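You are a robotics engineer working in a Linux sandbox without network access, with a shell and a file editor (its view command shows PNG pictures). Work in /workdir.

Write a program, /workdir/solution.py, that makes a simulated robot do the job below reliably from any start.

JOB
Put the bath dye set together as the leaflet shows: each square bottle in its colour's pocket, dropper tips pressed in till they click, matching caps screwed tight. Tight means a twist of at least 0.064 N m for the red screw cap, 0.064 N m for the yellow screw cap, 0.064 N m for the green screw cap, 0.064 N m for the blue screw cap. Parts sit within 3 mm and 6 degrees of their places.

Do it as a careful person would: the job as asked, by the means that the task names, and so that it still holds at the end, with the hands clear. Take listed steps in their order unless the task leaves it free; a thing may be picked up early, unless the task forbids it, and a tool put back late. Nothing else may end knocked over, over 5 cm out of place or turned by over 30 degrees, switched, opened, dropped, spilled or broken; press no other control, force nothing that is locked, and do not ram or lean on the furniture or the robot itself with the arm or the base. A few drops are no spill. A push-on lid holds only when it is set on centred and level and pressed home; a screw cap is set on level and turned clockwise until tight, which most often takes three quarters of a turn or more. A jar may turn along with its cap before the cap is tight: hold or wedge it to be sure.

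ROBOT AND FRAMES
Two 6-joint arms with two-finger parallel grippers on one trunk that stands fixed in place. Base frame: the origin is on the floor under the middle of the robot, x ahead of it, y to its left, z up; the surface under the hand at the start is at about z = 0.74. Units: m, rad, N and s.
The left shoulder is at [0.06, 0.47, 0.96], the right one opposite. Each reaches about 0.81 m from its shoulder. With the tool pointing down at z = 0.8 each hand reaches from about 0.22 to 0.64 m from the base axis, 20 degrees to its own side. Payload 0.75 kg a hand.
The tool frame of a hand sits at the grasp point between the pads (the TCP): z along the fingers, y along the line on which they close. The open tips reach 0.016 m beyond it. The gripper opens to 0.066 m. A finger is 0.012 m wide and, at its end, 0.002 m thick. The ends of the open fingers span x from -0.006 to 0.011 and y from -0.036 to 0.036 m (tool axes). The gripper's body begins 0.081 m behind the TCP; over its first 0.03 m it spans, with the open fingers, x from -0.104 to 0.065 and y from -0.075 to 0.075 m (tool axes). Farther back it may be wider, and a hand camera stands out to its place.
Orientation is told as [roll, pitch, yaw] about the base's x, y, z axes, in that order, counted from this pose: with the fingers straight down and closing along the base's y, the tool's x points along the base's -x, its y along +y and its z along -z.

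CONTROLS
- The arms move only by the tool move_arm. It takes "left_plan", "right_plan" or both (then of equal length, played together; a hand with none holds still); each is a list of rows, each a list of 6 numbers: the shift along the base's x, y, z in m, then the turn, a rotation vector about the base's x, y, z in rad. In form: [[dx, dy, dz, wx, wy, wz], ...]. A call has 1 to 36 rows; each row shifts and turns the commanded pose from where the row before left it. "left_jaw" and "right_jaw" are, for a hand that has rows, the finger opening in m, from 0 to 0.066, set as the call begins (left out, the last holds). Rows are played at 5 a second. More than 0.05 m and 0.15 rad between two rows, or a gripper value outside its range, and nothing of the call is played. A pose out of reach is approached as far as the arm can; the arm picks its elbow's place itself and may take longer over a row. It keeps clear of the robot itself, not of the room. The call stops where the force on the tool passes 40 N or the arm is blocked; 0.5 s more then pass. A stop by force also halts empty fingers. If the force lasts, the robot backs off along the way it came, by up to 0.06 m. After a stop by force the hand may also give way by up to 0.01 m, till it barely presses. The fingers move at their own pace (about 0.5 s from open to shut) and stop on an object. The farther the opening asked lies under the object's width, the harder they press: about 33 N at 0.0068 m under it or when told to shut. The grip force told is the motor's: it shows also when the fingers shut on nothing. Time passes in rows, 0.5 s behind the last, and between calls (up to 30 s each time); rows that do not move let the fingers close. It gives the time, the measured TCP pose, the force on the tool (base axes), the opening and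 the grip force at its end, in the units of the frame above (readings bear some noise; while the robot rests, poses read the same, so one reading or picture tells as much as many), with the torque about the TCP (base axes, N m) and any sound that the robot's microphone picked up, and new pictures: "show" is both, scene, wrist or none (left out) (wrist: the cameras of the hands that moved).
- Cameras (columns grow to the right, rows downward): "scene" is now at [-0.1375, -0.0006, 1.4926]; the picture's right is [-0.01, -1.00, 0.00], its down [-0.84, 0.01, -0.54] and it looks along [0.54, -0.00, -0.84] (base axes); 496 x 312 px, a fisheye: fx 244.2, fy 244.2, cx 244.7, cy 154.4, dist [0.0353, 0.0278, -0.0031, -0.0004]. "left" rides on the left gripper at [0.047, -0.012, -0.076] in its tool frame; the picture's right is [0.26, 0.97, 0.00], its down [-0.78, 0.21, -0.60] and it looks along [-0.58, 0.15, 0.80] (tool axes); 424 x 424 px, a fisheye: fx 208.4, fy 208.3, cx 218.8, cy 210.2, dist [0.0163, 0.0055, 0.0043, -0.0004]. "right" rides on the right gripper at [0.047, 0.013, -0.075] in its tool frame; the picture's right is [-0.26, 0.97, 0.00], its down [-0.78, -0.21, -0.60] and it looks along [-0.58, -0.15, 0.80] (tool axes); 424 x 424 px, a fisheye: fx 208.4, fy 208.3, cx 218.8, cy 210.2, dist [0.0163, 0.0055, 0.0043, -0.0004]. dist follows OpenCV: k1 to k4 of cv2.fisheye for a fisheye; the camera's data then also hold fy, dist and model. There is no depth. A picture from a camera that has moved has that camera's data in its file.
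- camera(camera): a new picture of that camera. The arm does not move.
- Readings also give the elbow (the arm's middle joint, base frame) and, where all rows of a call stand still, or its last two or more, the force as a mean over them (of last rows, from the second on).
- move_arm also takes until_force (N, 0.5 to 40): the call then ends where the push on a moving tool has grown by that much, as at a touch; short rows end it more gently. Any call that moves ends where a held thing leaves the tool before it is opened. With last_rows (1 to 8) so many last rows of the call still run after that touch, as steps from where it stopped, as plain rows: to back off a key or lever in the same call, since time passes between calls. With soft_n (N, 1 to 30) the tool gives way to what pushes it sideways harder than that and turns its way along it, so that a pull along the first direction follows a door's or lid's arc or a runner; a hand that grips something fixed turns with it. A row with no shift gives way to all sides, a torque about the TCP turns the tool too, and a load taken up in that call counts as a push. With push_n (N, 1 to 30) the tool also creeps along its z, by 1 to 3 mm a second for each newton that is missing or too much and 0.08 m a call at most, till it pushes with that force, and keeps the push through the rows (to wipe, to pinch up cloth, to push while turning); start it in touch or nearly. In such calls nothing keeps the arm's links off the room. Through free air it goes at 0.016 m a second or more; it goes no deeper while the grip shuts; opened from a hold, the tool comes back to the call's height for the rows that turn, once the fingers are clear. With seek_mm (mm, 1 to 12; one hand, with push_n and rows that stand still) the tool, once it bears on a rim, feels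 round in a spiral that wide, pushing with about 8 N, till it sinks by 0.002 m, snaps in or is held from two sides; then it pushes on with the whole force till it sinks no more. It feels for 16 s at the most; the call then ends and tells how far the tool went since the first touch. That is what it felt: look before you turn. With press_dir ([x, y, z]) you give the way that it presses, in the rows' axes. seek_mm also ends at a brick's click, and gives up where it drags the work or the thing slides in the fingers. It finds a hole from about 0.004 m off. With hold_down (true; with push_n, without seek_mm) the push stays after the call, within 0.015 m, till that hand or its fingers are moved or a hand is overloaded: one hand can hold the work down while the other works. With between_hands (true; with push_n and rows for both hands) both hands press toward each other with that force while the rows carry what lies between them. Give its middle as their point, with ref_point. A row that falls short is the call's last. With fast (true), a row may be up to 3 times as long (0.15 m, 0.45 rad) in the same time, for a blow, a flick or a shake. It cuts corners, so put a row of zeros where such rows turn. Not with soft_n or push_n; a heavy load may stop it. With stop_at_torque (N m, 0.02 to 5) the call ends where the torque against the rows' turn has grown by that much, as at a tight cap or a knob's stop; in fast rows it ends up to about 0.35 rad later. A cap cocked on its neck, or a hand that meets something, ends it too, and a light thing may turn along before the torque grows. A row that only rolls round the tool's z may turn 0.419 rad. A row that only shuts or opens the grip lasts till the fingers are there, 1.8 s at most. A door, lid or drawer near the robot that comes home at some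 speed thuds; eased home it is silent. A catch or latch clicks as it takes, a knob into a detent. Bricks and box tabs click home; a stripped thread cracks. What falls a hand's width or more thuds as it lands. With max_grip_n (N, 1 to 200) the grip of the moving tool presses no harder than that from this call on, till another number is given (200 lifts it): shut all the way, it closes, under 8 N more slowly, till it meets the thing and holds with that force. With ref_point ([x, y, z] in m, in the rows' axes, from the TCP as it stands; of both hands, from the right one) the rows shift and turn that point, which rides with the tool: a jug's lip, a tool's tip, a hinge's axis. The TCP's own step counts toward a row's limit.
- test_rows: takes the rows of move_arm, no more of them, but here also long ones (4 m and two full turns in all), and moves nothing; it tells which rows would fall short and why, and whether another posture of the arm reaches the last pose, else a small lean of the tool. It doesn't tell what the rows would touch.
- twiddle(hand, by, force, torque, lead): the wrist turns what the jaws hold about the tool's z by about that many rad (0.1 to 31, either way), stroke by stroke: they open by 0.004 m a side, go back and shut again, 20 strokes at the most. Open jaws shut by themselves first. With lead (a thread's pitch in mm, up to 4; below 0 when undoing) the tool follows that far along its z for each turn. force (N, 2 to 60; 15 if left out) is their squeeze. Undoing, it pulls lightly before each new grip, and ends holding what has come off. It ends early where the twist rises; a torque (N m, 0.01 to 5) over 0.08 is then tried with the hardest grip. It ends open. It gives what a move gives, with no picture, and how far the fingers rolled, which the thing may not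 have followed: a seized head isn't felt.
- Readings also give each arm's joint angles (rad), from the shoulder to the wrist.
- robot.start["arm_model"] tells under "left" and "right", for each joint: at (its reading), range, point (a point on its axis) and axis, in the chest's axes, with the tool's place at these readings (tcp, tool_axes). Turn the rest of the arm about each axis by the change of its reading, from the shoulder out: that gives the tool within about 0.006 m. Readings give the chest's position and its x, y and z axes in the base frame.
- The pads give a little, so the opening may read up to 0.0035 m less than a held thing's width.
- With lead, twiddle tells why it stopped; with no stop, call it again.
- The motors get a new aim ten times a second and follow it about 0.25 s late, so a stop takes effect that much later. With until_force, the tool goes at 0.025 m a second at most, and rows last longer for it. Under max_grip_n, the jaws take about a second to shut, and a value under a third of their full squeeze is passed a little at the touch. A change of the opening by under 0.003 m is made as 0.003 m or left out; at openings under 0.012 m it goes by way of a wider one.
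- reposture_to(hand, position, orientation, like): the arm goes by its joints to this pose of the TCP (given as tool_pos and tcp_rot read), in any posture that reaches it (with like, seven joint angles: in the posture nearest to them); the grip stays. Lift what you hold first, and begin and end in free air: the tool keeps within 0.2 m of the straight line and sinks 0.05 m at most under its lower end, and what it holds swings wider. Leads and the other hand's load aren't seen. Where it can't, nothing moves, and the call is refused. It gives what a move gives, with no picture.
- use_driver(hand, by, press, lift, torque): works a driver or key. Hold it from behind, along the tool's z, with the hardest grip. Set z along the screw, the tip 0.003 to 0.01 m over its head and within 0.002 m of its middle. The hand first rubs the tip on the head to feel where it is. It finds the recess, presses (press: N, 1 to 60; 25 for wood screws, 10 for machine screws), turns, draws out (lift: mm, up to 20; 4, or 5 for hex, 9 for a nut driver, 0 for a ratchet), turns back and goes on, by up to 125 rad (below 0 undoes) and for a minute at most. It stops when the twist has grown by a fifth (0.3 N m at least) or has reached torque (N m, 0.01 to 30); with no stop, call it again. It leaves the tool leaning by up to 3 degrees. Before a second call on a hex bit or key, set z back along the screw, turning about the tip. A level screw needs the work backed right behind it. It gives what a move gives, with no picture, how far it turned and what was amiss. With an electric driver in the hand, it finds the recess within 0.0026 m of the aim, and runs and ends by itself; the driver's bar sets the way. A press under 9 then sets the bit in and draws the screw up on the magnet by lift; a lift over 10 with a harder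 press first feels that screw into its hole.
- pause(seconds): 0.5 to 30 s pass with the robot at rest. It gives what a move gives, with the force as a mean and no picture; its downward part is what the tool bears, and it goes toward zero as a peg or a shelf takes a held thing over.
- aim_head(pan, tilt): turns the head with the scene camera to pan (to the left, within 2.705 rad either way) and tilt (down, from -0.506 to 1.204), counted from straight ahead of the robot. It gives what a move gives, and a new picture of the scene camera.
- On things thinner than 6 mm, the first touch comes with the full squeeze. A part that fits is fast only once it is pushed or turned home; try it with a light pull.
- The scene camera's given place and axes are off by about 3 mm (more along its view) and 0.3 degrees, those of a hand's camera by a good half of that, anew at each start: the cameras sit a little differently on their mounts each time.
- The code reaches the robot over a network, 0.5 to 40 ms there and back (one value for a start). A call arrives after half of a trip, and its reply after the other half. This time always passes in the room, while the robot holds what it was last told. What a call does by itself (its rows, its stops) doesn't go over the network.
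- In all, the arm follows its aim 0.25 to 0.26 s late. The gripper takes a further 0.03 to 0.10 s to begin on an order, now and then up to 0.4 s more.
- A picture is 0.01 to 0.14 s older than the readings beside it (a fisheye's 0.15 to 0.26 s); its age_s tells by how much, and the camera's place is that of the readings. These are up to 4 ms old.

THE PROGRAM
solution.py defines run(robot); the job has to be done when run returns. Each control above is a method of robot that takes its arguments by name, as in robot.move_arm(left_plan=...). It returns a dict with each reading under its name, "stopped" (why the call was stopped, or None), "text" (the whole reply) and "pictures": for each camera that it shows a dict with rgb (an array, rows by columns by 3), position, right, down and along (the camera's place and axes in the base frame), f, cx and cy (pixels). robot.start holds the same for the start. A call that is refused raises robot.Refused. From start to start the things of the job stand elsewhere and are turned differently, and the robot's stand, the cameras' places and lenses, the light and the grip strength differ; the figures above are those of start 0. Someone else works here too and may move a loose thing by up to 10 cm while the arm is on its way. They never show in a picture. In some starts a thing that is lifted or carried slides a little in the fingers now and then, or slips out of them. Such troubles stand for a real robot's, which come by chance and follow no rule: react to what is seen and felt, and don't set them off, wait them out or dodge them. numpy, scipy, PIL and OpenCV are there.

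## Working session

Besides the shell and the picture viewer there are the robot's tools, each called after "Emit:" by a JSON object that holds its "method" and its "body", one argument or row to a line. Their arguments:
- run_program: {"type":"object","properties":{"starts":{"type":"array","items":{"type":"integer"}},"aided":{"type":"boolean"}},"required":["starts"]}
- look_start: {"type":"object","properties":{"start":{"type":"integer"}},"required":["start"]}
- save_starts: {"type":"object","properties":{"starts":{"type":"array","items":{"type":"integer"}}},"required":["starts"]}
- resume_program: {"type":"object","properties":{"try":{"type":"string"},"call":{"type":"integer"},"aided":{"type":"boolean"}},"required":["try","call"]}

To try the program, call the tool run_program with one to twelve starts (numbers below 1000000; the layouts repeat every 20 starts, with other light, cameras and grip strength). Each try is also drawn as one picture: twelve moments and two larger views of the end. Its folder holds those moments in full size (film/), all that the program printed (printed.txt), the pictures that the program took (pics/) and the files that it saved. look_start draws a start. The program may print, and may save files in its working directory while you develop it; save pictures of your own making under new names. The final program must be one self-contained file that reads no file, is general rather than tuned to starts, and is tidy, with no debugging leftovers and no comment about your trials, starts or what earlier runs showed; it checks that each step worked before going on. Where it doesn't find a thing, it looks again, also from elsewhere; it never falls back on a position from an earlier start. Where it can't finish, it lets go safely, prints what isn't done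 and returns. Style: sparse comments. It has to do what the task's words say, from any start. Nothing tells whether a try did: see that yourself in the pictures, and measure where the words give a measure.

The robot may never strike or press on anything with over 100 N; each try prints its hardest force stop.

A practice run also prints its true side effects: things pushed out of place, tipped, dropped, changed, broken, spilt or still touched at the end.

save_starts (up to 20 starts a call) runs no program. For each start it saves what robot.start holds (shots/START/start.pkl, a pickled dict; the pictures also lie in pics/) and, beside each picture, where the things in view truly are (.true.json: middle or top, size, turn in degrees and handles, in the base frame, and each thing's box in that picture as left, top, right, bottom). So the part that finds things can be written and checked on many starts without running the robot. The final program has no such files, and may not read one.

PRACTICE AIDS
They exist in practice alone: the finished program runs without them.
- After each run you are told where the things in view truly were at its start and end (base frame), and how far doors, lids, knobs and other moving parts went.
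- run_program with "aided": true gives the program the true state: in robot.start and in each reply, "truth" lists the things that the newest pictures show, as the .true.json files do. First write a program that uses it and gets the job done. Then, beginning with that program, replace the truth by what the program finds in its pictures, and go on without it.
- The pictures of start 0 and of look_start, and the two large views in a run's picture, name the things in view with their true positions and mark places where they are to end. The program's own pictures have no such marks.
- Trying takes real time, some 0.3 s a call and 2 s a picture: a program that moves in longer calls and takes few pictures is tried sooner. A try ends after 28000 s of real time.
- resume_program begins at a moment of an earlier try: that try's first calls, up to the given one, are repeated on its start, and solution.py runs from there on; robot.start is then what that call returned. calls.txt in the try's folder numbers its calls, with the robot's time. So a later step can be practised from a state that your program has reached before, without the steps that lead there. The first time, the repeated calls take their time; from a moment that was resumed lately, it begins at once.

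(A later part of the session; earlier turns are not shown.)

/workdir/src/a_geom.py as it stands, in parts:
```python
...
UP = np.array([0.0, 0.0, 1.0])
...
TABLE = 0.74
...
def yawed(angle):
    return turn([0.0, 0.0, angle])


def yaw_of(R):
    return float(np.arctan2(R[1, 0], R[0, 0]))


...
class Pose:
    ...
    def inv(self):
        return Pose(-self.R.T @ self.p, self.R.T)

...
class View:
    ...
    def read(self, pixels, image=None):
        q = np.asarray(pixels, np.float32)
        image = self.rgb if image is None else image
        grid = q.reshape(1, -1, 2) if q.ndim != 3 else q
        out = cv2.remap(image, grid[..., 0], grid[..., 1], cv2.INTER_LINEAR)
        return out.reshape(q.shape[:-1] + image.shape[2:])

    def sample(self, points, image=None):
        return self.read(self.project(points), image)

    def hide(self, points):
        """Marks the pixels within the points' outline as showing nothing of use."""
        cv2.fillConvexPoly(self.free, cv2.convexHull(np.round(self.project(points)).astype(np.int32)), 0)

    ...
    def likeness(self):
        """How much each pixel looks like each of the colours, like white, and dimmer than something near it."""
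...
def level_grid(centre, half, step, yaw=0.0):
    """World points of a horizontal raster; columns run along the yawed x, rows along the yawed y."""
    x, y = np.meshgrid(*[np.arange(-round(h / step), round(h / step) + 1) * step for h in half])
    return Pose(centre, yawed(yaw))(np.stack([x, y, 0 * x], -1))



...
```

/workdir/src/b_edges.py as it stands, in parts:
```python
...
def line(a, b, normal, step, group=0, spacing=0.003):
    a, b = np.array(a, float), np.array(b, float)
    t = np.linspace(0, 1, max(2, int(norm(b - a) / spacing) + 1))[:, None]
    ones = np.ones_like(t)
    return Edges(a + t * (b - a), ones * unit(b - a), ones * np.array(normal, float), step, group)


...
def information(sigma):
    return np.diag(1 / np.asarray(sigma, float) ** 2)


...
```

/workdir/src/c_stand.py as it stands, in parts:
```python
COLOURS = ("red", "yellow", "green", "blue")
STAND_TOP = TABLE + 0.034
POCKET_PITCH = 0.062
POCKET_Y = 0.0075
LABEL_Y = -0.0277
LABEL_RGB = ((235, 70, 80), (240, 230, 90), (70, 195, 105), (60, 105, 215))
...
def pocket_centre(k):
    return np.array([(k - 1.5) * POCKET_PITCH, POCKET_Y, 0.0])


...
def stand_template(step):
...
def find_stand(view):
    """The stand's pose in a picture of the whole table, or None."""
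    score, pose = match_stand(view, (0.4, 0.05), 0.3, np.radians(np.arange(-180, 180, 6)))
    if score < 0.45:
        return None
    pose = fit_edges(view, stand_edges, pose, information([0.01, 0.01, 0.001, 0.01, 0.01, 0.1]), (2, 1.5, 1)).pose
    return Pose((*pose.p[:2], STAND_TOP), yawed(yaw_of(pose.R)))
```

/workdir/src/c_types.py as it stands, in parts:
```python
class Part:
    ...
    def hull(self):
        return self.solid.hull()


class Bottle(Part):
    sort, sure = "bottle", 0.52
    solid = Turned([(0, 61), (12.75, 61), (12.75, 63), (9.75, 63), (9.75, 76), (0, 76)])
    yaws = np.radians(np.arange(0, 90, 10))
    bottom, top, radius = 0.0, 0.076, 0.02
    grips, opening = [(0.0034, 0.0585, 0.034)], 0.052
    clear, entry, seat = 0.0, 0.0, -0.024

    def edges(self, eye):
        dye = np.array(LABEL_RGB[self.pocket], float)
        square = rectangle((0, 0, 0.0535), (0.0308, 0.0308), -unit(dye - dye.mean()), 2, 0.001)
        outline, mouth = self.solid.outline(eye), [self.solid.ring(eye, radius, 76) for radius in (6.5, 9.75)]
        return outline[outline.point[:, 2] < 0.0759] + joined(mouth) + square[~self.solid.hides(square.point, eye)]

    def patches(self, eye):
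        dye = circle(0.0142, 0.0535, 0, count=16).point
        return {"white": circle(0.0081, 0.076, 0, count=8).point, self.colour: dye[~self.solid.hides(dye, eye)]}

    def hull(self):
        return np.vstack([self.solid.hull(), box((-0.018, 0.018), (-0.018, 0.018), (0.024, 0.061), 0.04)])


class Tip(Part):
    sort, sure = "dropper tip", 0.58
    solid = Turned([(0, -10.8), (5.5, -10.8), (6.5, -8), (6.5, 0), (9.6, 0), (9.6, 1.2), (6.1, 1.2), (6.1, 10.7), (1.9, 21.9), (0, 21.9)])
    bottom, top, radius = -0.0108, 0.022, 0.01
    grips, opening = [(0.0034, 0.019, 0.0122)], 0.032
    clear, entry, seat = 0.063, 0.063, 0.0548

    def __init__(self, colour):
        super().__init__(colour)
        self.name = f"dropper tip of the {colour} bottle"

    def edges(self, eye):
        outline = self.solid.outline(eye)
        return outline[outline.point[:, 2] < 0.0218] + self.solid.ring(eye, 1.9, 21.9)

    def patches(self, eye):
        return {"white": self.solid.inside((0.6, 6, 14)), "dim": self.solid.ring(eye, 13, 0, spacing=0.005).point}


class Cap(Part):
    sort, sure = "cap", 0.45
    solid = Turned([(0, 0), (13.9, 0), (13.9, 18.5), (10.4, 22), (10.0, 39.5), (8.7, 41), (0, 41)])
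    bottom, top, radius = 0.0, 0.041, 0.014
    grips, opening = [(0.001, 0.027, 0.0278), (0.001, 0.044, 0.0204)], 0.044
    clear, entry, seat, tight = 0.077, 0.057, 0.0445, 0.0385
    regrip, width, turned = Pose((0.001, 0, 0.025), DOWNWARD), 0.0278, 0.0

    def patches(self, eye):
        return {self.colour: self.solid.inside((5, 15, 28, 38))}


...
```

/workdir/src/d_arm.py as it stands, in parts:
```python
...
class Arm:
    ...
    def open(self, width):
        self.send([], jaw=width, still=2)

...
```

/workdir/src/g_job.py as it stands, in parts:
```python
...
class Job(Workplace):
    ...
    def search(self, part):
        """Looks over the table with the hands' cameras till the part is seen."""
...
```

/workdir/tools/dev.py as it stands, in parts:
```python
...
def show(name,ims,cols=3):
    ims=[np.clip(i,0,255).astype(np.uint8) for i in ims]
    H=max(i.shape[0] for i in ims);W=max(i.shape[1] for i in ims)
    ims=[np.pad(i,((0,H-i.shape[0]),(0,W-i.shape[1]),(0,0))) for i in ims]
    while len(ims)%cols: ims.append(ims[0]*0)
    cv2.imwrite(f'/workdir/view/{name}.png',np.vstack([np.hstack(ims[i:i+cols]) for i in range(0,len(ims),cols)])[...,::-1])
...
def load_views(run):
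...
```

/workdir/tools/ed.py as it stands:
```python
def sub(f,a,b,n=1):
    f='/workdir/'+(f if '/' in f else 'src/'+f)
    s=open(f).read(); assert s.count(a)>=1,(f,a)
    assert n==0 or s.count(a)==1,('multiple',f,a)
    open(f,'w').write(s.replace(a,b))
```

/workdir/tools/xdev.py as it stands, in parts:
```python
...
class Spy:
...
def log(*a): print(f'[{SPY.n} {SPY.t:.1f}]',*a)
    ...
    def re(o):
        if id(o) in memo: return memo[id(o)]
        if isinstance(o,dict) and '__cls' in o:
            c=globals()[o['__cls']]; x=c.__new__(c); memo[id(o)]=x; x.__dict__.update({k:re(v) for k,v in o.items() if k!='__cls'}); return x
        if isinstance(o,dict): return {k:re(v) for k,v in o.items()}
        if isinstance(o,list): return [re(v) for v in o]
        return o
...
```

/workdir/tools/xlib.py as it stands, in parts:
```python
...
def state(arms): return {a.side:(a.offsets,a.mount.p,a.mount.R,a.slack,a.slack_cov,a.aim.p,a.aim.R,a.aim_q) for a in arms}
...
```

```bash
cd /workdir && for s in 1 2 3 5 9 10 12 13; do echo "=== $s"; grep -E "== (pick|place|put)|held|shut.* g [23]" runs/028_start$s/printed.txt | awk '/==/{printf "\n%s %s %s %s %s:",$4,$5,$6,$7,$8} /held/{gsub(/[\[\]]/," "); printf " (%.1f %.1f t%.1f)",$4,$6,$8} /shut/{printf " g%s",$NF}' | grep -v "^pick.*:$" | awk '/^pick/{g=$NF; next} {print g, $0}' | cut -c1-170; done 2>&1 | head -190
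```

```text
=== 1
  g32.9
g33.1 place left red bottle [304.44: (4.1 58.3 t0.4) (4.2 58.4 t0.5)
g33.1 place left yellow bottle [325.77: (4.6 57.5 t0.3) (4.6 57.6 t0.4)
g33.1 place left green bottle [293.06: (3.1 58.7 t-0.4) (3.2 58.5 t-0.5)
g32.6 place left blue bottle [315.59: (3.3 59.0 t-0.3) (3.5 58.5 t-0.4)
g33.2 put_down right dropper tip of: (3.5 18.3 t0.0)
g32.9 place left dropper tip of: (3.0 17.4 t-0.0) (3.3 17.1 t0.1)
g33.0 put_down right dropper tip of: (3.5 18.6 t0.0)
g33.0 place left dropper tip of: (3.4 20.4 t0.2) (3.7 20.1 t0.3)
g33.1 put_down right dropper tip of: (3.5 18.6 t0.0)
g32.9 place left dropper tip of: (4.2 19.9 t0.1) (4.5 19.6 t0.2) (4.7 19.2 t0.3)
g32.7 put_down right dropper tip of: (3.8 18.4 t0.2)
g32.7 place left dropper tip of: (3.9 20.1 t0.1) (4.2 19.7 t0.2)
g33.0 put_down right red cap [: (1.2 26.4 t-0.0)
g32.6 place left red cap [264.97: (0.8 27.0 t-0.1) (0.8 26.9 t-0.1)
g33.1 put_down right yellow cap [: (1.6 26.0 t0.0)
g33.2 place left yellow cap [266.12: (1.7 27.6 t-0.1) (1.8 27.5 t-0.2)
g33.1 put_down right green cap [: (-0.1 24.0 t-0.0)
g33.3 place left green cap [265.41: (0.9 27.2 t-0.1) (0.9 27.3 t-0.1)
g32.7 put_down right blue cap [: (1.6 23.8 t0.1)
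g33.0 place left blue cap [265.21: (1.3 26.2 t-0.1) (1.3 26.4 t-0.2)
=== 2
 
g20.9 place left red bottle [255.21: (4.4 57.1 t0.2) (4.4 57.2 t0.2)
g21.2 place left yellow bottle [257.47: (3.8 56.9 t0.3) (3.8 57.0 t0.4)
g20.9 put_down left green bottle [254.22: (4.4 56.7 t-0.2)
g21.0 place right green bottle [258.11: (2.8 56.4 t-0.6) (2.8 56.2 t-0.7)
g20.9 put_down left blue bottle [256.4: (3.5 58.7 t-0.2)
g20.9 place right blue bottle [257.72: (4.9 56.5 t0.2) (5.0 56.6 t0.4)
g20.8 put_down right dropper tip of: (3.6 17.8 t0.1)
g21.1 place left dropper tip of: (2.5 20.8 t0.1) (2.7 20.7 t0.1)
g21.1 place right dropper tip of: (2.0 18.1 t-0.1) (1.7 18.6 t-0.2)
g20.8 place right dropper tip of: (2.0 18.9 t-0.1) (1.9 19.1 t-0.1)
g20.9 place right dropper tip of: (3.6 18.3 t-0.0) (3.6 18.5 t0.0)
g21.3 put_down right red cap [: (0.9 26.9 t0.0)
g21.1 place left red cap [252.13: (0.7 26.2 t-0.0) (0.9 25.9 t-0.1)
g20.9 place right yellow cap [: (0.6 26.8 t-0.1) (0.5 26.9 t-0.1)
g20.8 place right green cap [: (0.5 24.6 t-0.1) (0.4 24.7 t-0.1)
g20.8 place right green cap [: (0.3 24.9 t-0.3) (0.3 24.9 t-0.3)
g20.5 place right blue cap [: (1.4 24.8 t0.1) (1.4 24.8 t-0.0)
=== 3
  g24.6
g25.0 place left red bottle [306.89: (3.2 57.9 t-0.1) (3.2 57.8 t-0.1)
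g24.6 place left yellow bottle [304.36: (3.4 57.3 t0.3) (3.5 57.3 t0.4)
g24.7 put_down left green bottle [308.27: (4.5 57.8 t-0.1)
g25.0 place right green bottle [256.67: (4.7 62.4 t-0.6) (4.6 62.3 t-0.7)
g25.0 put_down left blue bottle [305.7: (3.2 56.8 t-0.2)
g24.9 place right blue bottle [256.51: (4.6 55.8 t0.2) (4.8 55.7 t0.4)
g25.2 put_down right dropper tip of: (4.0 17.2 t0.2)
g25.2 place left dropper tip of: (3.9 18.4 t0.1) (4.1 18.0 t0.3)
g25.2 put_down right dropper tip of: (5.5 17.1 t0.1)
g25.9 place left dropper tip of: (3.6 19.9 t-0.0) (3.7 19.9 t-0.0)
g25.0 place right dropper tip of: (2.7 19.5 t-0.0) (3.6 26.3 t-0.1)
g24.9 place right dropper tip of: (3.1 18.6 t-0.0) (3.0 19.1 t-0.1)
g24.5 put_down right red cap [: (0.4 25.9 t-0.0)
g25.0 place left red cap [268.29: (0.8 25.2 t0.1) (0.9 25.0 t0.1)
g24.7 put_down right yellow cap [: (0.5 26.3 t0.0)
g25.2 place left yellow cap [268.41: (0.5 28.4 t-0.1) (0.5 28.3 t-0.2)
g24.6 place right green cap [: (0.9 25.5 t0.0) (0.9 25.4 t-0.0)
g24.6 place right green cap [: (0.8 25.4 t-0.1) (0.9 25.4 t-0.1)
g25.1 place right blue cap [: (1.5 25.6 t-0.0) (1.4 25.6 t-0.1)
g25.1 place right blue cap [: (1.2 25.8 t-0.1) (1.1 25.9 t-0.2)
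=== 5
  g33.5
g32.8 place left red bottle [382.64: (2.5 59.5 t-0.5) (2.7 59.0 t-0.6)
g33.0 place left yellow bottle [382.52: (3.2 62.0 t0.3) (3.3 62.3 t0.5)
g33.1 put_down left green bottle [383.01: (3.7 62.1 t-0.1)
g32.6 place right green bottle [312.59: (2.5 56.9 t0.3) (2.5 56.9 t0.3) (2.5 56.9 t0.3)
g33.4 put_down left blue bottle [382.61: (4.7 57.7 t0.2)
g33.0 place right blue bottle [313.81: (4.0 55.3 t0.1) (4.3 55.3 t0.2)
g32.6 put_down right dropper tip of: (3.3 18.8 t0.2)
g32.8 place left dropper tip of: (3.9 18.6 t0.2) (4.2 18.2 t0.3)
g32.7 put_down right dropper tip of: (2.9 19.1 t0.2)
g33.1 place left dropper tip of: (3.9 18.9 t0.1) (4.2 18.4 t0.2)
g32.8 place right dropper tip of: (3.8 19.6 t-0.1) (3.5 20.2 t-0.1)
g32.7 place right dropper tip of: (2.2 19.7 t0.1) (2.3 19.6 t0.2)
g32.7 put_down right red cap [: (1.4 26.4 t-0.1)
g33.0 place left red cap [307.02: (1.0 28.6 t-0.1) (1.0 28.7 t-0.1)
g33.2 put_down right yellow cap [: (1.2 26.1 t0.0)
g32.6 place left yellow cap [308.73: (0.8 27.8 t-0.1) (0.8 27.8 t-0.2)
g33.2 place right green cap [: (-0.4 27.6 t-0.0) (-0.3 27.6 t-0.1)
g33.2 place right green cap [: (-0.4 27.7 t-0.2) (-0.5 27.8 t-0.3)
g32.9 place right blue cap [: (1.8 26.6 t-0.1) (1.7 26.7 t-0.1)
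g32.9 place right blue cap [: (1.6 26.7 t-0.2)
g32.9 place right blue cap [: (1.7 26.5 t-0.3)
g32.9 place right blue cap [: (1.7 26.5 t-0.4)
g32.9 place right blue cap [: (1.8 26.4 t-0.5)
g32.9 place right blue cap [: (1.8 26.4 t-0.6)
g32.9 place right blue cap [: (1.9 26.2 t-0.6)
=== 9
 
g32.9 place left red bottle [288.36: (3.7 59.7 t-0.2) (3.9 59.3 t-0.3)
g32.9 place left yellow bottle [281.31: (3.5 58.4 t0.0) (3.8 58.3 t0.2)
g33.5 place left green bottle [291.91: (4.0 57.1 t0.5) (4.1 57.4 t0.7)
g32.7 place left blue bottle [285.05: (2.0 56.9 t0.1) (2.2 56.9 t0.2)
g33.3 put_down right dropper tip of: (3.5 19.1 t0.1)
g33.6 place left dropper tip of: (3.0 19.3 t0.1) (3.1 19.8 t0.2)
g33.0 put_down right dropper tip of: (2.2 19.2 t-0.0)
g33.2 place left dropper tip of: (3.2 19.2 t0.1) (3.5 18.8 t0.3)
g32.7 put_down right dropper tip of: (4.1 18.6 t0.0)
g33.1 place left dropper tip of: (3.2 19.9 t0.1) (3.4 19.9 t0.2)
g33.4 put_down right dropper tip of: (3.2 19.9 t-0.0)
g32.4 place left dropper tip of: (3.1 19.9 t0.1) (3.5 19.8 t0.2) (3.6 19.3 t0.3)
g32.6 put_down right red cap [: (1.3 26.7 t-0.1)
g33.3 place left red cap [256.26: (1.1 27.3 t-0.1) (1.1 27.5 t-0.2)
g32.8 put_down right yellow cap [: (1.2 25.7 t0.1)
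g33.1 place left yellow cap [256.32: (1.4 27.0 t-0.0) (1.3 27.1 t-0.1)
g33.1 place left yellow cap [256.32: (1.3 27.1 t-0.0) (1.2 27.2 t-0.1)
g33.1 place left yellow cap [256.32: (1.3 27.0 t-0.1) (1.3 26.9 t-0.1)
g33.1 place left yellow cap [256.32: (1.3 26.8 t-0.2) (1.3 26.7 t-0.2)
g33.1 place left yellow cap [256.32: (1.3 26.5 t-0.3) (1.3 26.5 t-0.3)
g33.1 place left yellow cap [256.32: (1.4 26.4 t-0.3) (1.4 26.3 t-0.4)
g33.1 place left yellow cap [256.32: (1.4 26.2 t-0.4) (1.3 26.2 t-0.5)
g33.1 place left yellow cap [256.32: (1.3 26.2 t-0.6) (1.4 26.1 t-0.7)
=== 10
 
g32.5 place left red bottle [227.75: (3.8 58.8 t-0.5) (4.0 58.5 t-0.5)
g33.2 put_down left yellow bottle [219.76: (-9.1 57.8 t-17.0)
g32.6 place left yellow bottle [250.49: (5.1 60.5 t-0.2) (5.2 60.4 t-0.1) (5.3 60.5 t-0.0)
g33.0 place left green bottle [231.35: (5.4 61.6 t0.2) (5.3 61.8 t0.2) (5.4 64.8 t0.1)
g33.6 put_down left blue bottle [223.62: (-10.1 57.2 t-17.3)
g33.7 place right blue bottle [247.41: (3.1 56.0 t-0.3) (3.3 55.8 t-0.3)
g32.8 put_down right dropper tip of: (3.1 18.8 t0.1)
g33.2 place left dropper tip of: (3.4 17.3 t0.1) (3.7 16.6 t0.2)
g33.0 put_down right dropper tip of: (3.6 17.4 t0.2)
g33.0 place left dropper tip of: (4.1 19.3 t0.1) (4.3 18.8 t0.3)
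g33.2 place right dropper tip of: (3.4 19.5 t0.1) (3.6 19.2 t0.1)
g33.6 place right dropper tip of: (3.9 17.2 t0.1) (4.1 16.7 t0.1)
g32.7 put_down right red cap [: (-0.1 26.1 t-0.1)
g32.7 place left red cap [253.53: (1.7 26.6 t0.0) (1.9 26.3 t0.0)
g32.6 put_down right yellow cap [: (0.1 28.6 t-0.1)
g32.5 place left yellow cap [252.28: (0.7 26.0 t-0.1) (0.7 25.9 t-0.1)
=== 12
  g33.1
g33.5 place left red bottle [372.78: (4.4 57.9 t-0.2) (4.4 57.8 t-0.3)
g32.9 place left yellow bottle [350.16: (4.3 57.9 t0.4) (4.4 58.0 t0.5) (4.4 58.0 t0.6)
g32.8 place left green bottle [385.11: (3.3 58.1 t-0.1) (3.7 57.3 t-0.3)
g32.4 put_down left blue bottle [361.96: (3.4 58.8 t-0.1)
g33.2 place right blue bottle [309.31: (3.1 59.1 t-0.3) (3.2 58.9 t-0.5)
g33.0 put_down right dropper tip of: (4.5 18.0 t0.2)
g33.3 place left dropper tip of: (4.2 19.8 t0.0) (4.4 19.5 t0.1)
g33.0 put_down right dropper tip of: (3.8 19.2 t0.2)
g33.3 place left dropper tip of: (3.2 18.5 t0.2) (3.5 18.0 t0.3)
g33.2 put_down right dropper tip of: (4.1 18.2 t0.2)
g33.3 place left dropper tip of: (3.0 19.4 t0.2) (3.2 19.2 t0.3)
g33.0 place right dropper tip of: (3.0 19.4 t0.1) (3.5 19.0 t0.3)
g33.1 put_down right red cap [: (0.4 28.0 t-0.1)
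g32.7 place left red cap [309.9: (0.4 26.3 t-0.1) (0.5 26.3 t-0.1)
g33.2 put_down right yellow cap [: (0.9 26.8 t-0.1)
g33.0 place left yellow cap [310.93: (0.2 25.8 t-0.1) (0.2 25.7 t-0.1)
g33.0 put_down right green cap [: (0.5 27.1 t-0.1)
g32.4 place left green cap [310.76: (0.4 26.7 t-0.1) (0.5 26.6 t-0.2)
g32.5 place right blue cap [: (0.4 27.7 t-0.1) (0.3 27.8 t-0.2)
g32.5 place right blue cap [: (0.4 27.5 t-0.2)
g32.5 place right blue cap [: (0.3 27.6 t-0.3)
g32.5 place right blue cap [: (0.4 27.6 t-0.4)
g32.5 place right blue cap [: (0.5 27.5 t-0.5)
g32.5 place right blue cap [: (0.6 27.3 t-0.5)
g32.5 place right blue cap [: (0.7 27.2 t-0.6)
=== 13
  g32.9
g33.1 place left red bottle [445.6: (2.9 58.7 t-0.5) (3.2 58.2 t-0.6)
g33.1 place left yellow bottle [435.5: (3.7 58.7 t0.1) (3.8 58.7 t0.2)
g33.3 put_down left green bottle [451.57: (4.8 56.5 t0.1)
g33.3 put_down left green bottle [451.57:
g33.3 put_down left green bottle [451.57:
```

```bash
cd /workdir && grep -E "noted|pull" runs/028_start1/printed.txt | head -5 | cut -c1-250; grep -n "def stand_template" -A48 src/c_stand.py | head -5; python3 - <<'E'
exec(open('/workdir/tools/dev.py').read())
V,_=load_views('028_start1')
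ims=[]
for i,v in enumerate(V[:16]):
    if v.tag=='scene':
        print(i,[(t['name'],t['centre'],t['yaw']) for t in v.truth if 'bottle' in t['name'] or 'stand' in t['name']])
        g=level_grid((0.4,0.15,TABLE),(0.2,0.4),0.001); ims.append(np.rot90(v.sample(g))[:,::-1])
show('f',ims[-2:],1)
E
```

```text
[33 56.1] == pull [-66.67 -16.62   0.  ]
[49 82.5]    pulled [376.82 112.49 774.  ] yaw -90.1 dye stand [0.372, 0.118, 0.757] y-90 t0
[52 89.0]    noted [('red bottle', [306.0, 357.0]), ('yellow bottle', [326.0, 488.0]), ('blue bottle', [316.0, 423.0])]
[124 168.8]    noted [('blue bottle', [316.0, 423.0])]
[127 171.7]    noted [('blue bottle', [316.0, 423.0])]
29:def stand_template(step):
30-    g = level_grid((0, 0, 0), (0.13, 0.042), step / 3)
31-    image = np.full(g.shape, 235, np.float32)
32-    for k in range(4):
33-        dx = np.abs(g[..., 0] - (k - 1.5) * POCKET_PITCH)
0 [('dye stand', [0.435, 0.13, 0.757], -90.0), ('red stock bottle', [0.326, 0.353, 0.782], -89.0), ('yellow stock bottle', [0.33, 0.485, 0.782], -97.0), ('green stock bottle', [0.324, 0.287, 0.782], -88.0), ('blue stock bottle', [0.328, 0.419, 0.782], -94.0), ('bottle tray', [0.327, 0.386, 0.745], -92.0)]
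5 [('dye stand', [0.435, 0.13, 0.757], -90.0), ('red stock bottle', [0.326, 0.353, 0.782], -89.0), ('yellow stock bottle', [0.33, 0.485, 0.782], -97.0), ('green stock bottle', [0.324, 0.287, 0.782], -88.0), ('blue stock bottle', [0.328, 0.419, 0.782], -94.0), ('bottle tray', [0.327, 0.386, 0.745], -92.0)]
10 [('dye stand', [0.435, 0.13, 0.757], -90.0), ('red stock bottle', [0.326, 0.353, 0.782], -89.0), ('yellow stock bottle', [0.33, 0.485, 0.782], -97.0), ('green stock bottle', [0.324, 0.287, 0.782], -88.0), ('blue stock bottle', [0.328, 0.419, 0.782], -94.0), ('bottle tray', [0.327, 0.386, 0.745], -92.0)]
13 [('dye stand', [0.372, 0.118, 0.757], -90.0), ('red stock bottle', [0.303, 0.355, 0.782], -96.0), ('yellow stock bottle', [0.324, 0.485, 0.782], -104.0), ('green stock bottle', [0.292, 0.29, 0.782], -95.0), ('blue stock bottle', [0.313, 0.42, 0.782], -101.0), ('bottle tray', [0.308, 0.387, 0.745], -99.0)]
```

View /workdir/view/f.png

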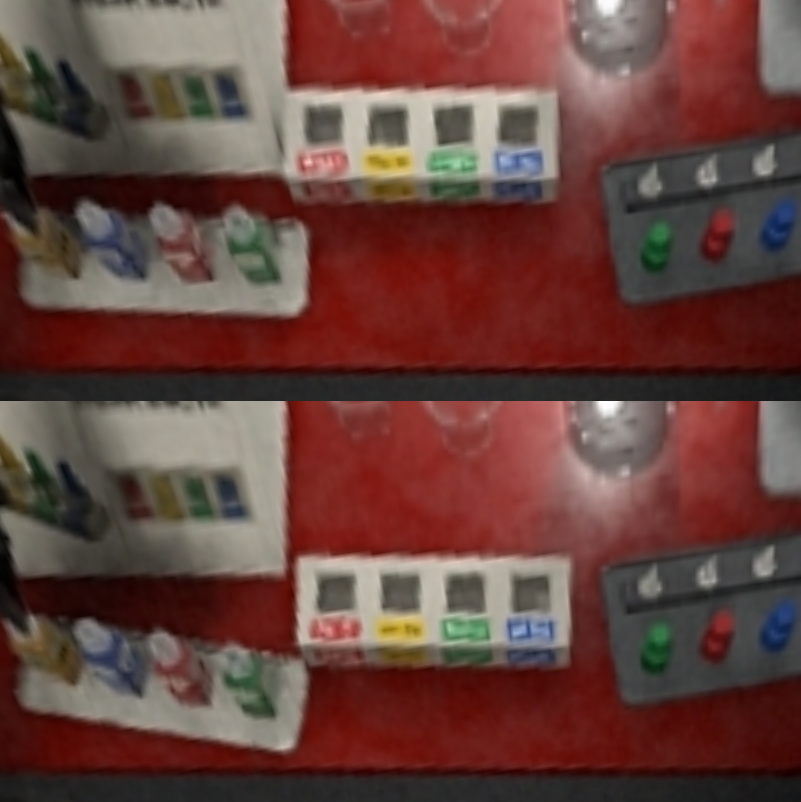

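```bash
cd /workdir && python3 - <<'E'
exec(open('/workdir/tools/dev.py').read())
import re
for s in (1,2,3,5,9,10,12,13):
    V,_=load_views(f'028_start{s}'); v=V[0]
    t=np.array([t for t in v.truth if t['name']=='dye stand'][0]['centre'][:2])*1e3
    h=v.fits[0][1][:2]*1e3; h2=find_stand(v).p[:2]*1e3
    L=[l for l in open(f'runs/028_start{s}/printed.txt') if 'offsets' in l]
    f=lambda side:np.array(re.search(r'stand \[(.*?)\]',[l for l in L if side in l][-1]).group(1).split()[:2],float)
    # edge
    out=[]
    for dz in (0,0.035):
        g=level_grid((0.3,0,TABLE),(0.25,0.02),0.001); m=(v.sample(g-dz*UP,v.likeness['red'])>0.5).mean(0)>0.7
        k=np.argmax(np.convolve(m,np.ones(20),'valid')==20); out.append(g[0,k,0]*1e3)
    print(s,t,'head',h-t,h2-t,'left',f('left')-t,'right',f('right')-t,'edge',np.array(out)-(h2-t)[0])
E
```

```text
1 [435. 130.] head [ 5.21 -5.59] [ 5.   -5.79] left [ 1.13 -0.93] right [ 3.15 -3.9 ] edge [219. 235.]
2 [337. -31.] head [-4.94 -2.19] [-5.06 -2.2 ] left [ 0.46 -4.48] right [ 3.29 -0.4 ] edge [219.06 235.06]
3 [397.  25.] head [-0.4  6.9] [-0.54  6.85] left [ 2.72 -0.16] right [-2.2   2.77] edge [219.54 235.54]
5 [467.  19.] head [ 4.48 -5.38] [ 4.46 -5.4 ] left [0.36 0.76] right [ 2.94 -1.08] edge [260.54 279.54]
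9 [334. 168.] head [1.96 0.76] [2.13 0.6 ] left [-2.14  2.67] right [4.58 6.2 ] edge [217.87 234.87]
10 [322.  69.] head [-0.07 -3.87] [-0.15 -3.88] left [ 3.69 -0.97] right [0.91 0.42] edge [217.15 234.15]
12 [477.  76.] head [2.99 8.48] [2.99 8.46] left [2.21 3.11] right [ 1.8  -0.34] edge [263.01 281.01]
13 [512.  23.] head [5.88 5.04] [5.87 4.99] left [3.11 3.41] right [3.35 4.4 ] edge [311.13 332.13]
```

```bash
cd /workdir && python3 - <<'E'
exec(open('/workdir/tools/dev.py').read())
ims=[]
for s in (10,2,1,13):
    V,_=load_views(f'028_start{s}'); v=V[0]
    g=level_grid((0.35,0.05,TABLE),(0.22,0.6),0.0015); im=np.ascontiguousarray(np.clip(np.rot90(v.sample(g))[:,::-1],0,255).astype(np.uint8))
    for x in np.arange(0.15,0.56,0.05):
        r=int((0.57-x)/0.0015); cv2.line(im,(0,r),(15,r),(255,255,0)); cv2.putText(im,'%d'%round(x*100),(18,r+4),0,0.35,(255,255,0))
    ims.append(im)
show('f',ims,2)
E
```

```text
(no output)
```

View /workdir/view/f.png

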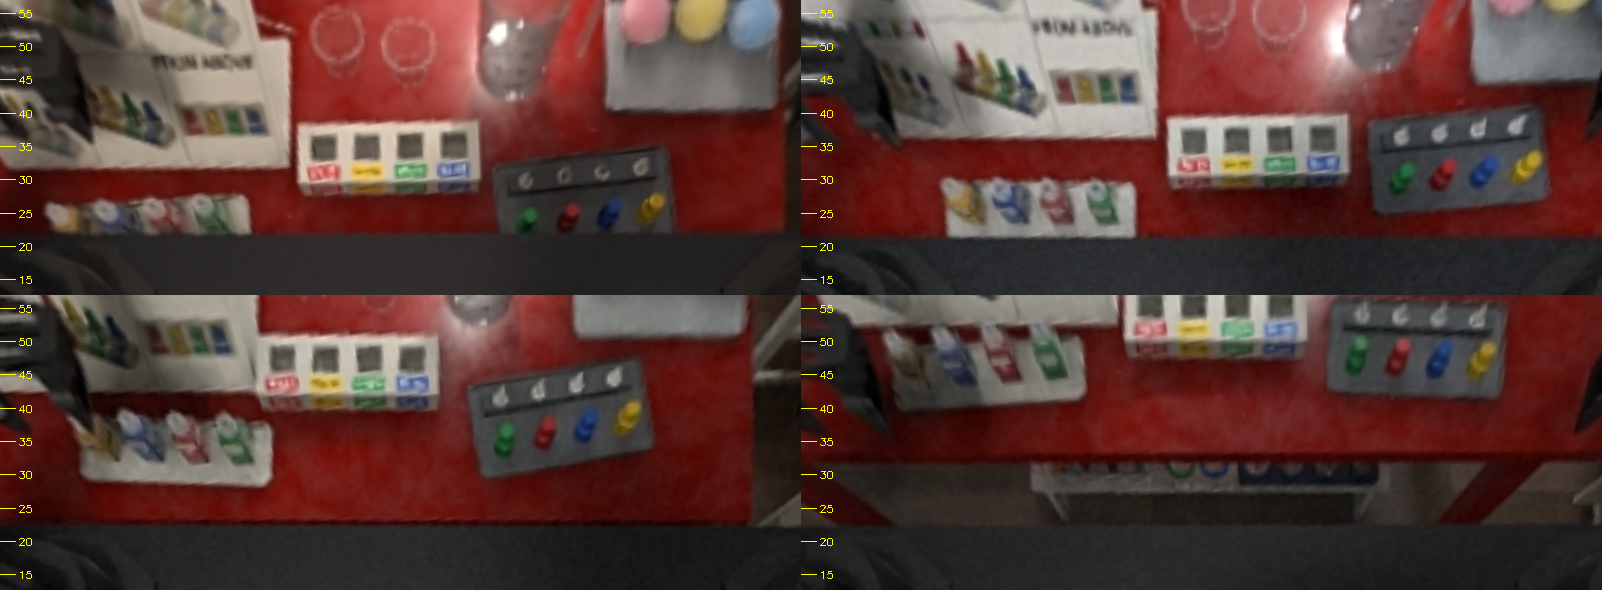

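```bash
cd /workdir && cp -r src src_028 && python3 - <<'E'
exec(open('tools/ed.py').read())
s=open('src/c_stand.py').read()
i=s.index('def stand_template')
s=s[:i]+'''def stand_template(step, parts, eye):
    """The stand's top, with the parts in it drawn as they lean over it when seen from eye."""
    fine, corner = step / 3, np.array([round(0.13 / step * 3), round(0.042 / step * 3)])
    g = level_grid((0, 0, 0), (0.13, 0.042), fine)
    image = np.full(g.shape, 235, np.float32)
    for k in range(4):
        dx = np.abs(g[..., 0] - (k - 1.5) * POCKET_PITCH)
        image[(dx < 0.0177) & (np.abs(g[..., 1] - POCKET_Y) < 0.0177)] = 125
        image[(dx < 0.023) & (np.abs(g[..., 1] - LABEL_Y) < 0.01)] = LABEL_RGB[k]
    for part in parts:
        points = part.hull() + part.seat * UP
        points = (pocket_centre(part.pocket) + points - points[:, 2:] * eye / eye[2])[:, :2]
        paint = np.array(LABEL_RGB[part.pocket]) * part.dyed + part.pale
        cv2.fillConvexPoly(image, cv2.convexHull(np.round(points / fine + corner).astype(np.int32)), paint.tolist())
    size = (2 * round(0.13 / step) + 1, 2 * round(0.042 / step) + 1)
    return cv2.GaussianBlur(cv2.resize(image, size, interpolation=cv2.INTER_AREA), (0, 0), 0.8)


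def tints(rgb):
    """Brightness and two colour differences, little affected by the light's strength."""
    r, g, b = np.moveaxis(np.log(rgb + 25), -1, 0)
    return np.stack([0.7 * np.log(rgb.min(-1) + 25), r - g, 0.5 * (r + g) - b], -1).astype(np.float32)


def match_stand(view, centre, half, yaws, parts=(), step=0.003):
    """The best match of the stand's top within a square about centre: (score, pose)."""
    best, centre = (-1.0, None), np.r_[centre[:2], STAND_TOP]
    for yaw in yaws:
        template = tints(stand_template(step, parts, (view.cam.p - centre) @ yawed(yaw)))
        grid = level_grid(centre, (half + 0.13, half + 0.042), step, yaw)
        image = tints(cv2.GaussianBlur(view.sample(grid), (0, 0), 0.6))
        free = view.sample(grid, view.free) > 0.5
        if free.sum() < template.size / 6:
            continue
        image[~free] = image[free].mean(0)
        _, score, _, (col, row) = cv2.minMaxLoc(cv2.matchTemplate(image, template, cv2.TM_CCOEFF_NORMED))
        if score > best[0]:
            best = (score, Pose(grid[row + template.shape[0] // 2, col + template.shape[1] // 2], yawed(yaw)))
    return best


def find_stand(view, parts):
    """The pose of the stand, with these parts in it, in a picture of the whole table; None where it isn't seen."""
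    score, pose = match_stand(view, (0.38, 0.05), 0.3, np.radians(np.arange(-180, 180, 6)), parts)
    if score < 0.45:
        return None
    for part in parts:
        view.hide(pose(pocket_centre(part.pocket) + part.seat * UP + part.hull()))
    fit = fit_edges(view, stand_edges, pose, information([0.01, 0.01, 0.001, 0.01, 0.01, 0.1]), (2, 1.5, 1))
    return Pose((*fit.pose.p[:2], STAND_TOP), yawed(yaw_of(fit.pose.R))) if fit.share > 0.5 else None
'''
open('src/c_stand.py','w').write(s)
sub('c_types.py','''    sort, sure = "bottle", 0.52
''','''    sort, sure = "bottle", 0.52
    dyed, pale = 0.5, 40
''')
sub('c_types.py','''    sort, sure = "dropper tip", 0.58
''','''    sort, sure = "dropper tip", 0.58
    dyed, pale = 0.0, 200
''')
sub('c_types.py','''    sort, sure = "cap", 0.45
''','''    sort, sure = "cap", 0.45
    dyed, pale = 0.7, 0
''')
E
cat > tools/k24.py <<'E'
exec(open('/workdir/tools/dev.py').read())
_f=fit_edges
def fit_edges(*a,**k):
    f=_f(*a,**k); print(f'{f.hits}/{f.seen}',end=' '); return f
_m=match_stand
def match_stand(*a,**k):
    r=_m(*a,**k); print('%.2f'%r[0],end=' '); return r
for run in sys.argv[1:]:
    V,_=load_views(run); last=None; state={}
    for i,v in enumerate(V):
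        T=v.truth or []
        st=[t for t in T if t['name']=='dye stand']
        for t in T:
            z=t['centre'][2]
            for c in COLOURS:
                if t['name']==c+' stock bottle' and abs(z-0.788)<0.002 and t['tilt']<3: state[(0,c)]=Bottle(c)
                if t['name']==c+' screw cap' and abs(z-0.833)<0.002: state[(2,c)]=Cap(c)
            if 'dropper' in t['name'] and abs(z-0.834)<0.001 and st:
                P=Pose(st[0]['centre'],yawed(np.radians(st[0]['yaw']))); k=int(round(P.inv()(t['centre'])[0]/0.062+1.5))
                if 0<=k<4: state[(1,COLOURS[k])]=Tip(COLOURS[k])
        if v.tag!='scene' or not st: continue
        parts=[state[k] for k in sorted(state)]
        if len(parts)==last: continue
        last=len(parts); print(run,i,len(parts),end=' '); t0=time.time(); p=find_stand(v,parts)
        print(p and ((p.p-st[0]['centre'])[:2]*1e3, round(np.degrees(yaw_of(p.R))-st[0]['yaw'],1)),'%.1fs'%(time.time()-t0))
E
python3 tools/k24.py 028_start{1,2,3,5,9,12,13}
```

```text
028_start1 0 0 0.77 499/534 (array([ 5.  , -5.78]), np.float64(0.2)) 4.4s
028_start1 101 12 0.85 264/311 (array([ 4.02, -5.24]), np.float64(0.3)) 5.8s
028_start2 0 0 0.78 483/534 (array([-5.05, -2.2 ]), np.float64(0.1)) 4.6s
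028_start2 76 10 0.83 261/310 (array([-5.32, -1.95]), np.float64(0.0)) 4.4s
028_start3 0 0 0.75 442/534 (array([-0.53,  6.86]), np.float64(-0.8)) 3.6s
028_start3 80 10 0.83 216/297 (array([-0.41,  6.91]), np.float64(-0.2)) 4.0s
028_start3 90 11 0.84 221/299 (array([-0.44,  6.89]), np.float64(-0.2)) 4.0s
028_start5 0 0 0.71 476/534 (array([ 4.45, -5.41]), np.float64(0.1)) 3.7s
028_start5 81 10 0.82 251/300 (array([ 3.12, -5.23]), np.float64(1.0)) 3.9s
028_start5 89 11 0.82 248/299 (array([ 3.17, -5.24]), np.float64(1.0)) 3.8s
028_start9 0 0 0.75 474/534 (array([2.16, 0.62]), np.float64(0.5)) 3.5s
028_start9 73 9 0.83 200/207 (array([3.1, 0.4]), np.float64(0.4)) 4.1s
028_start12 0 0 0.77 460/534 (array([2.98, 8.48]), np.float64(0.6)) 3.4s
028_start12 91 11 0.82 244/281 (array([1.46, 8.4 ]), np.float64(0.2)) 3.8s
028_start13 0 0 0.75 475/534 (array([5.89, 5.01]), np.float64(0.0)) 3.5s
028_start13 26 2 0.80 374/422 (array([5.  , 4.24]), np.float64(0.6)) 3.5s
```

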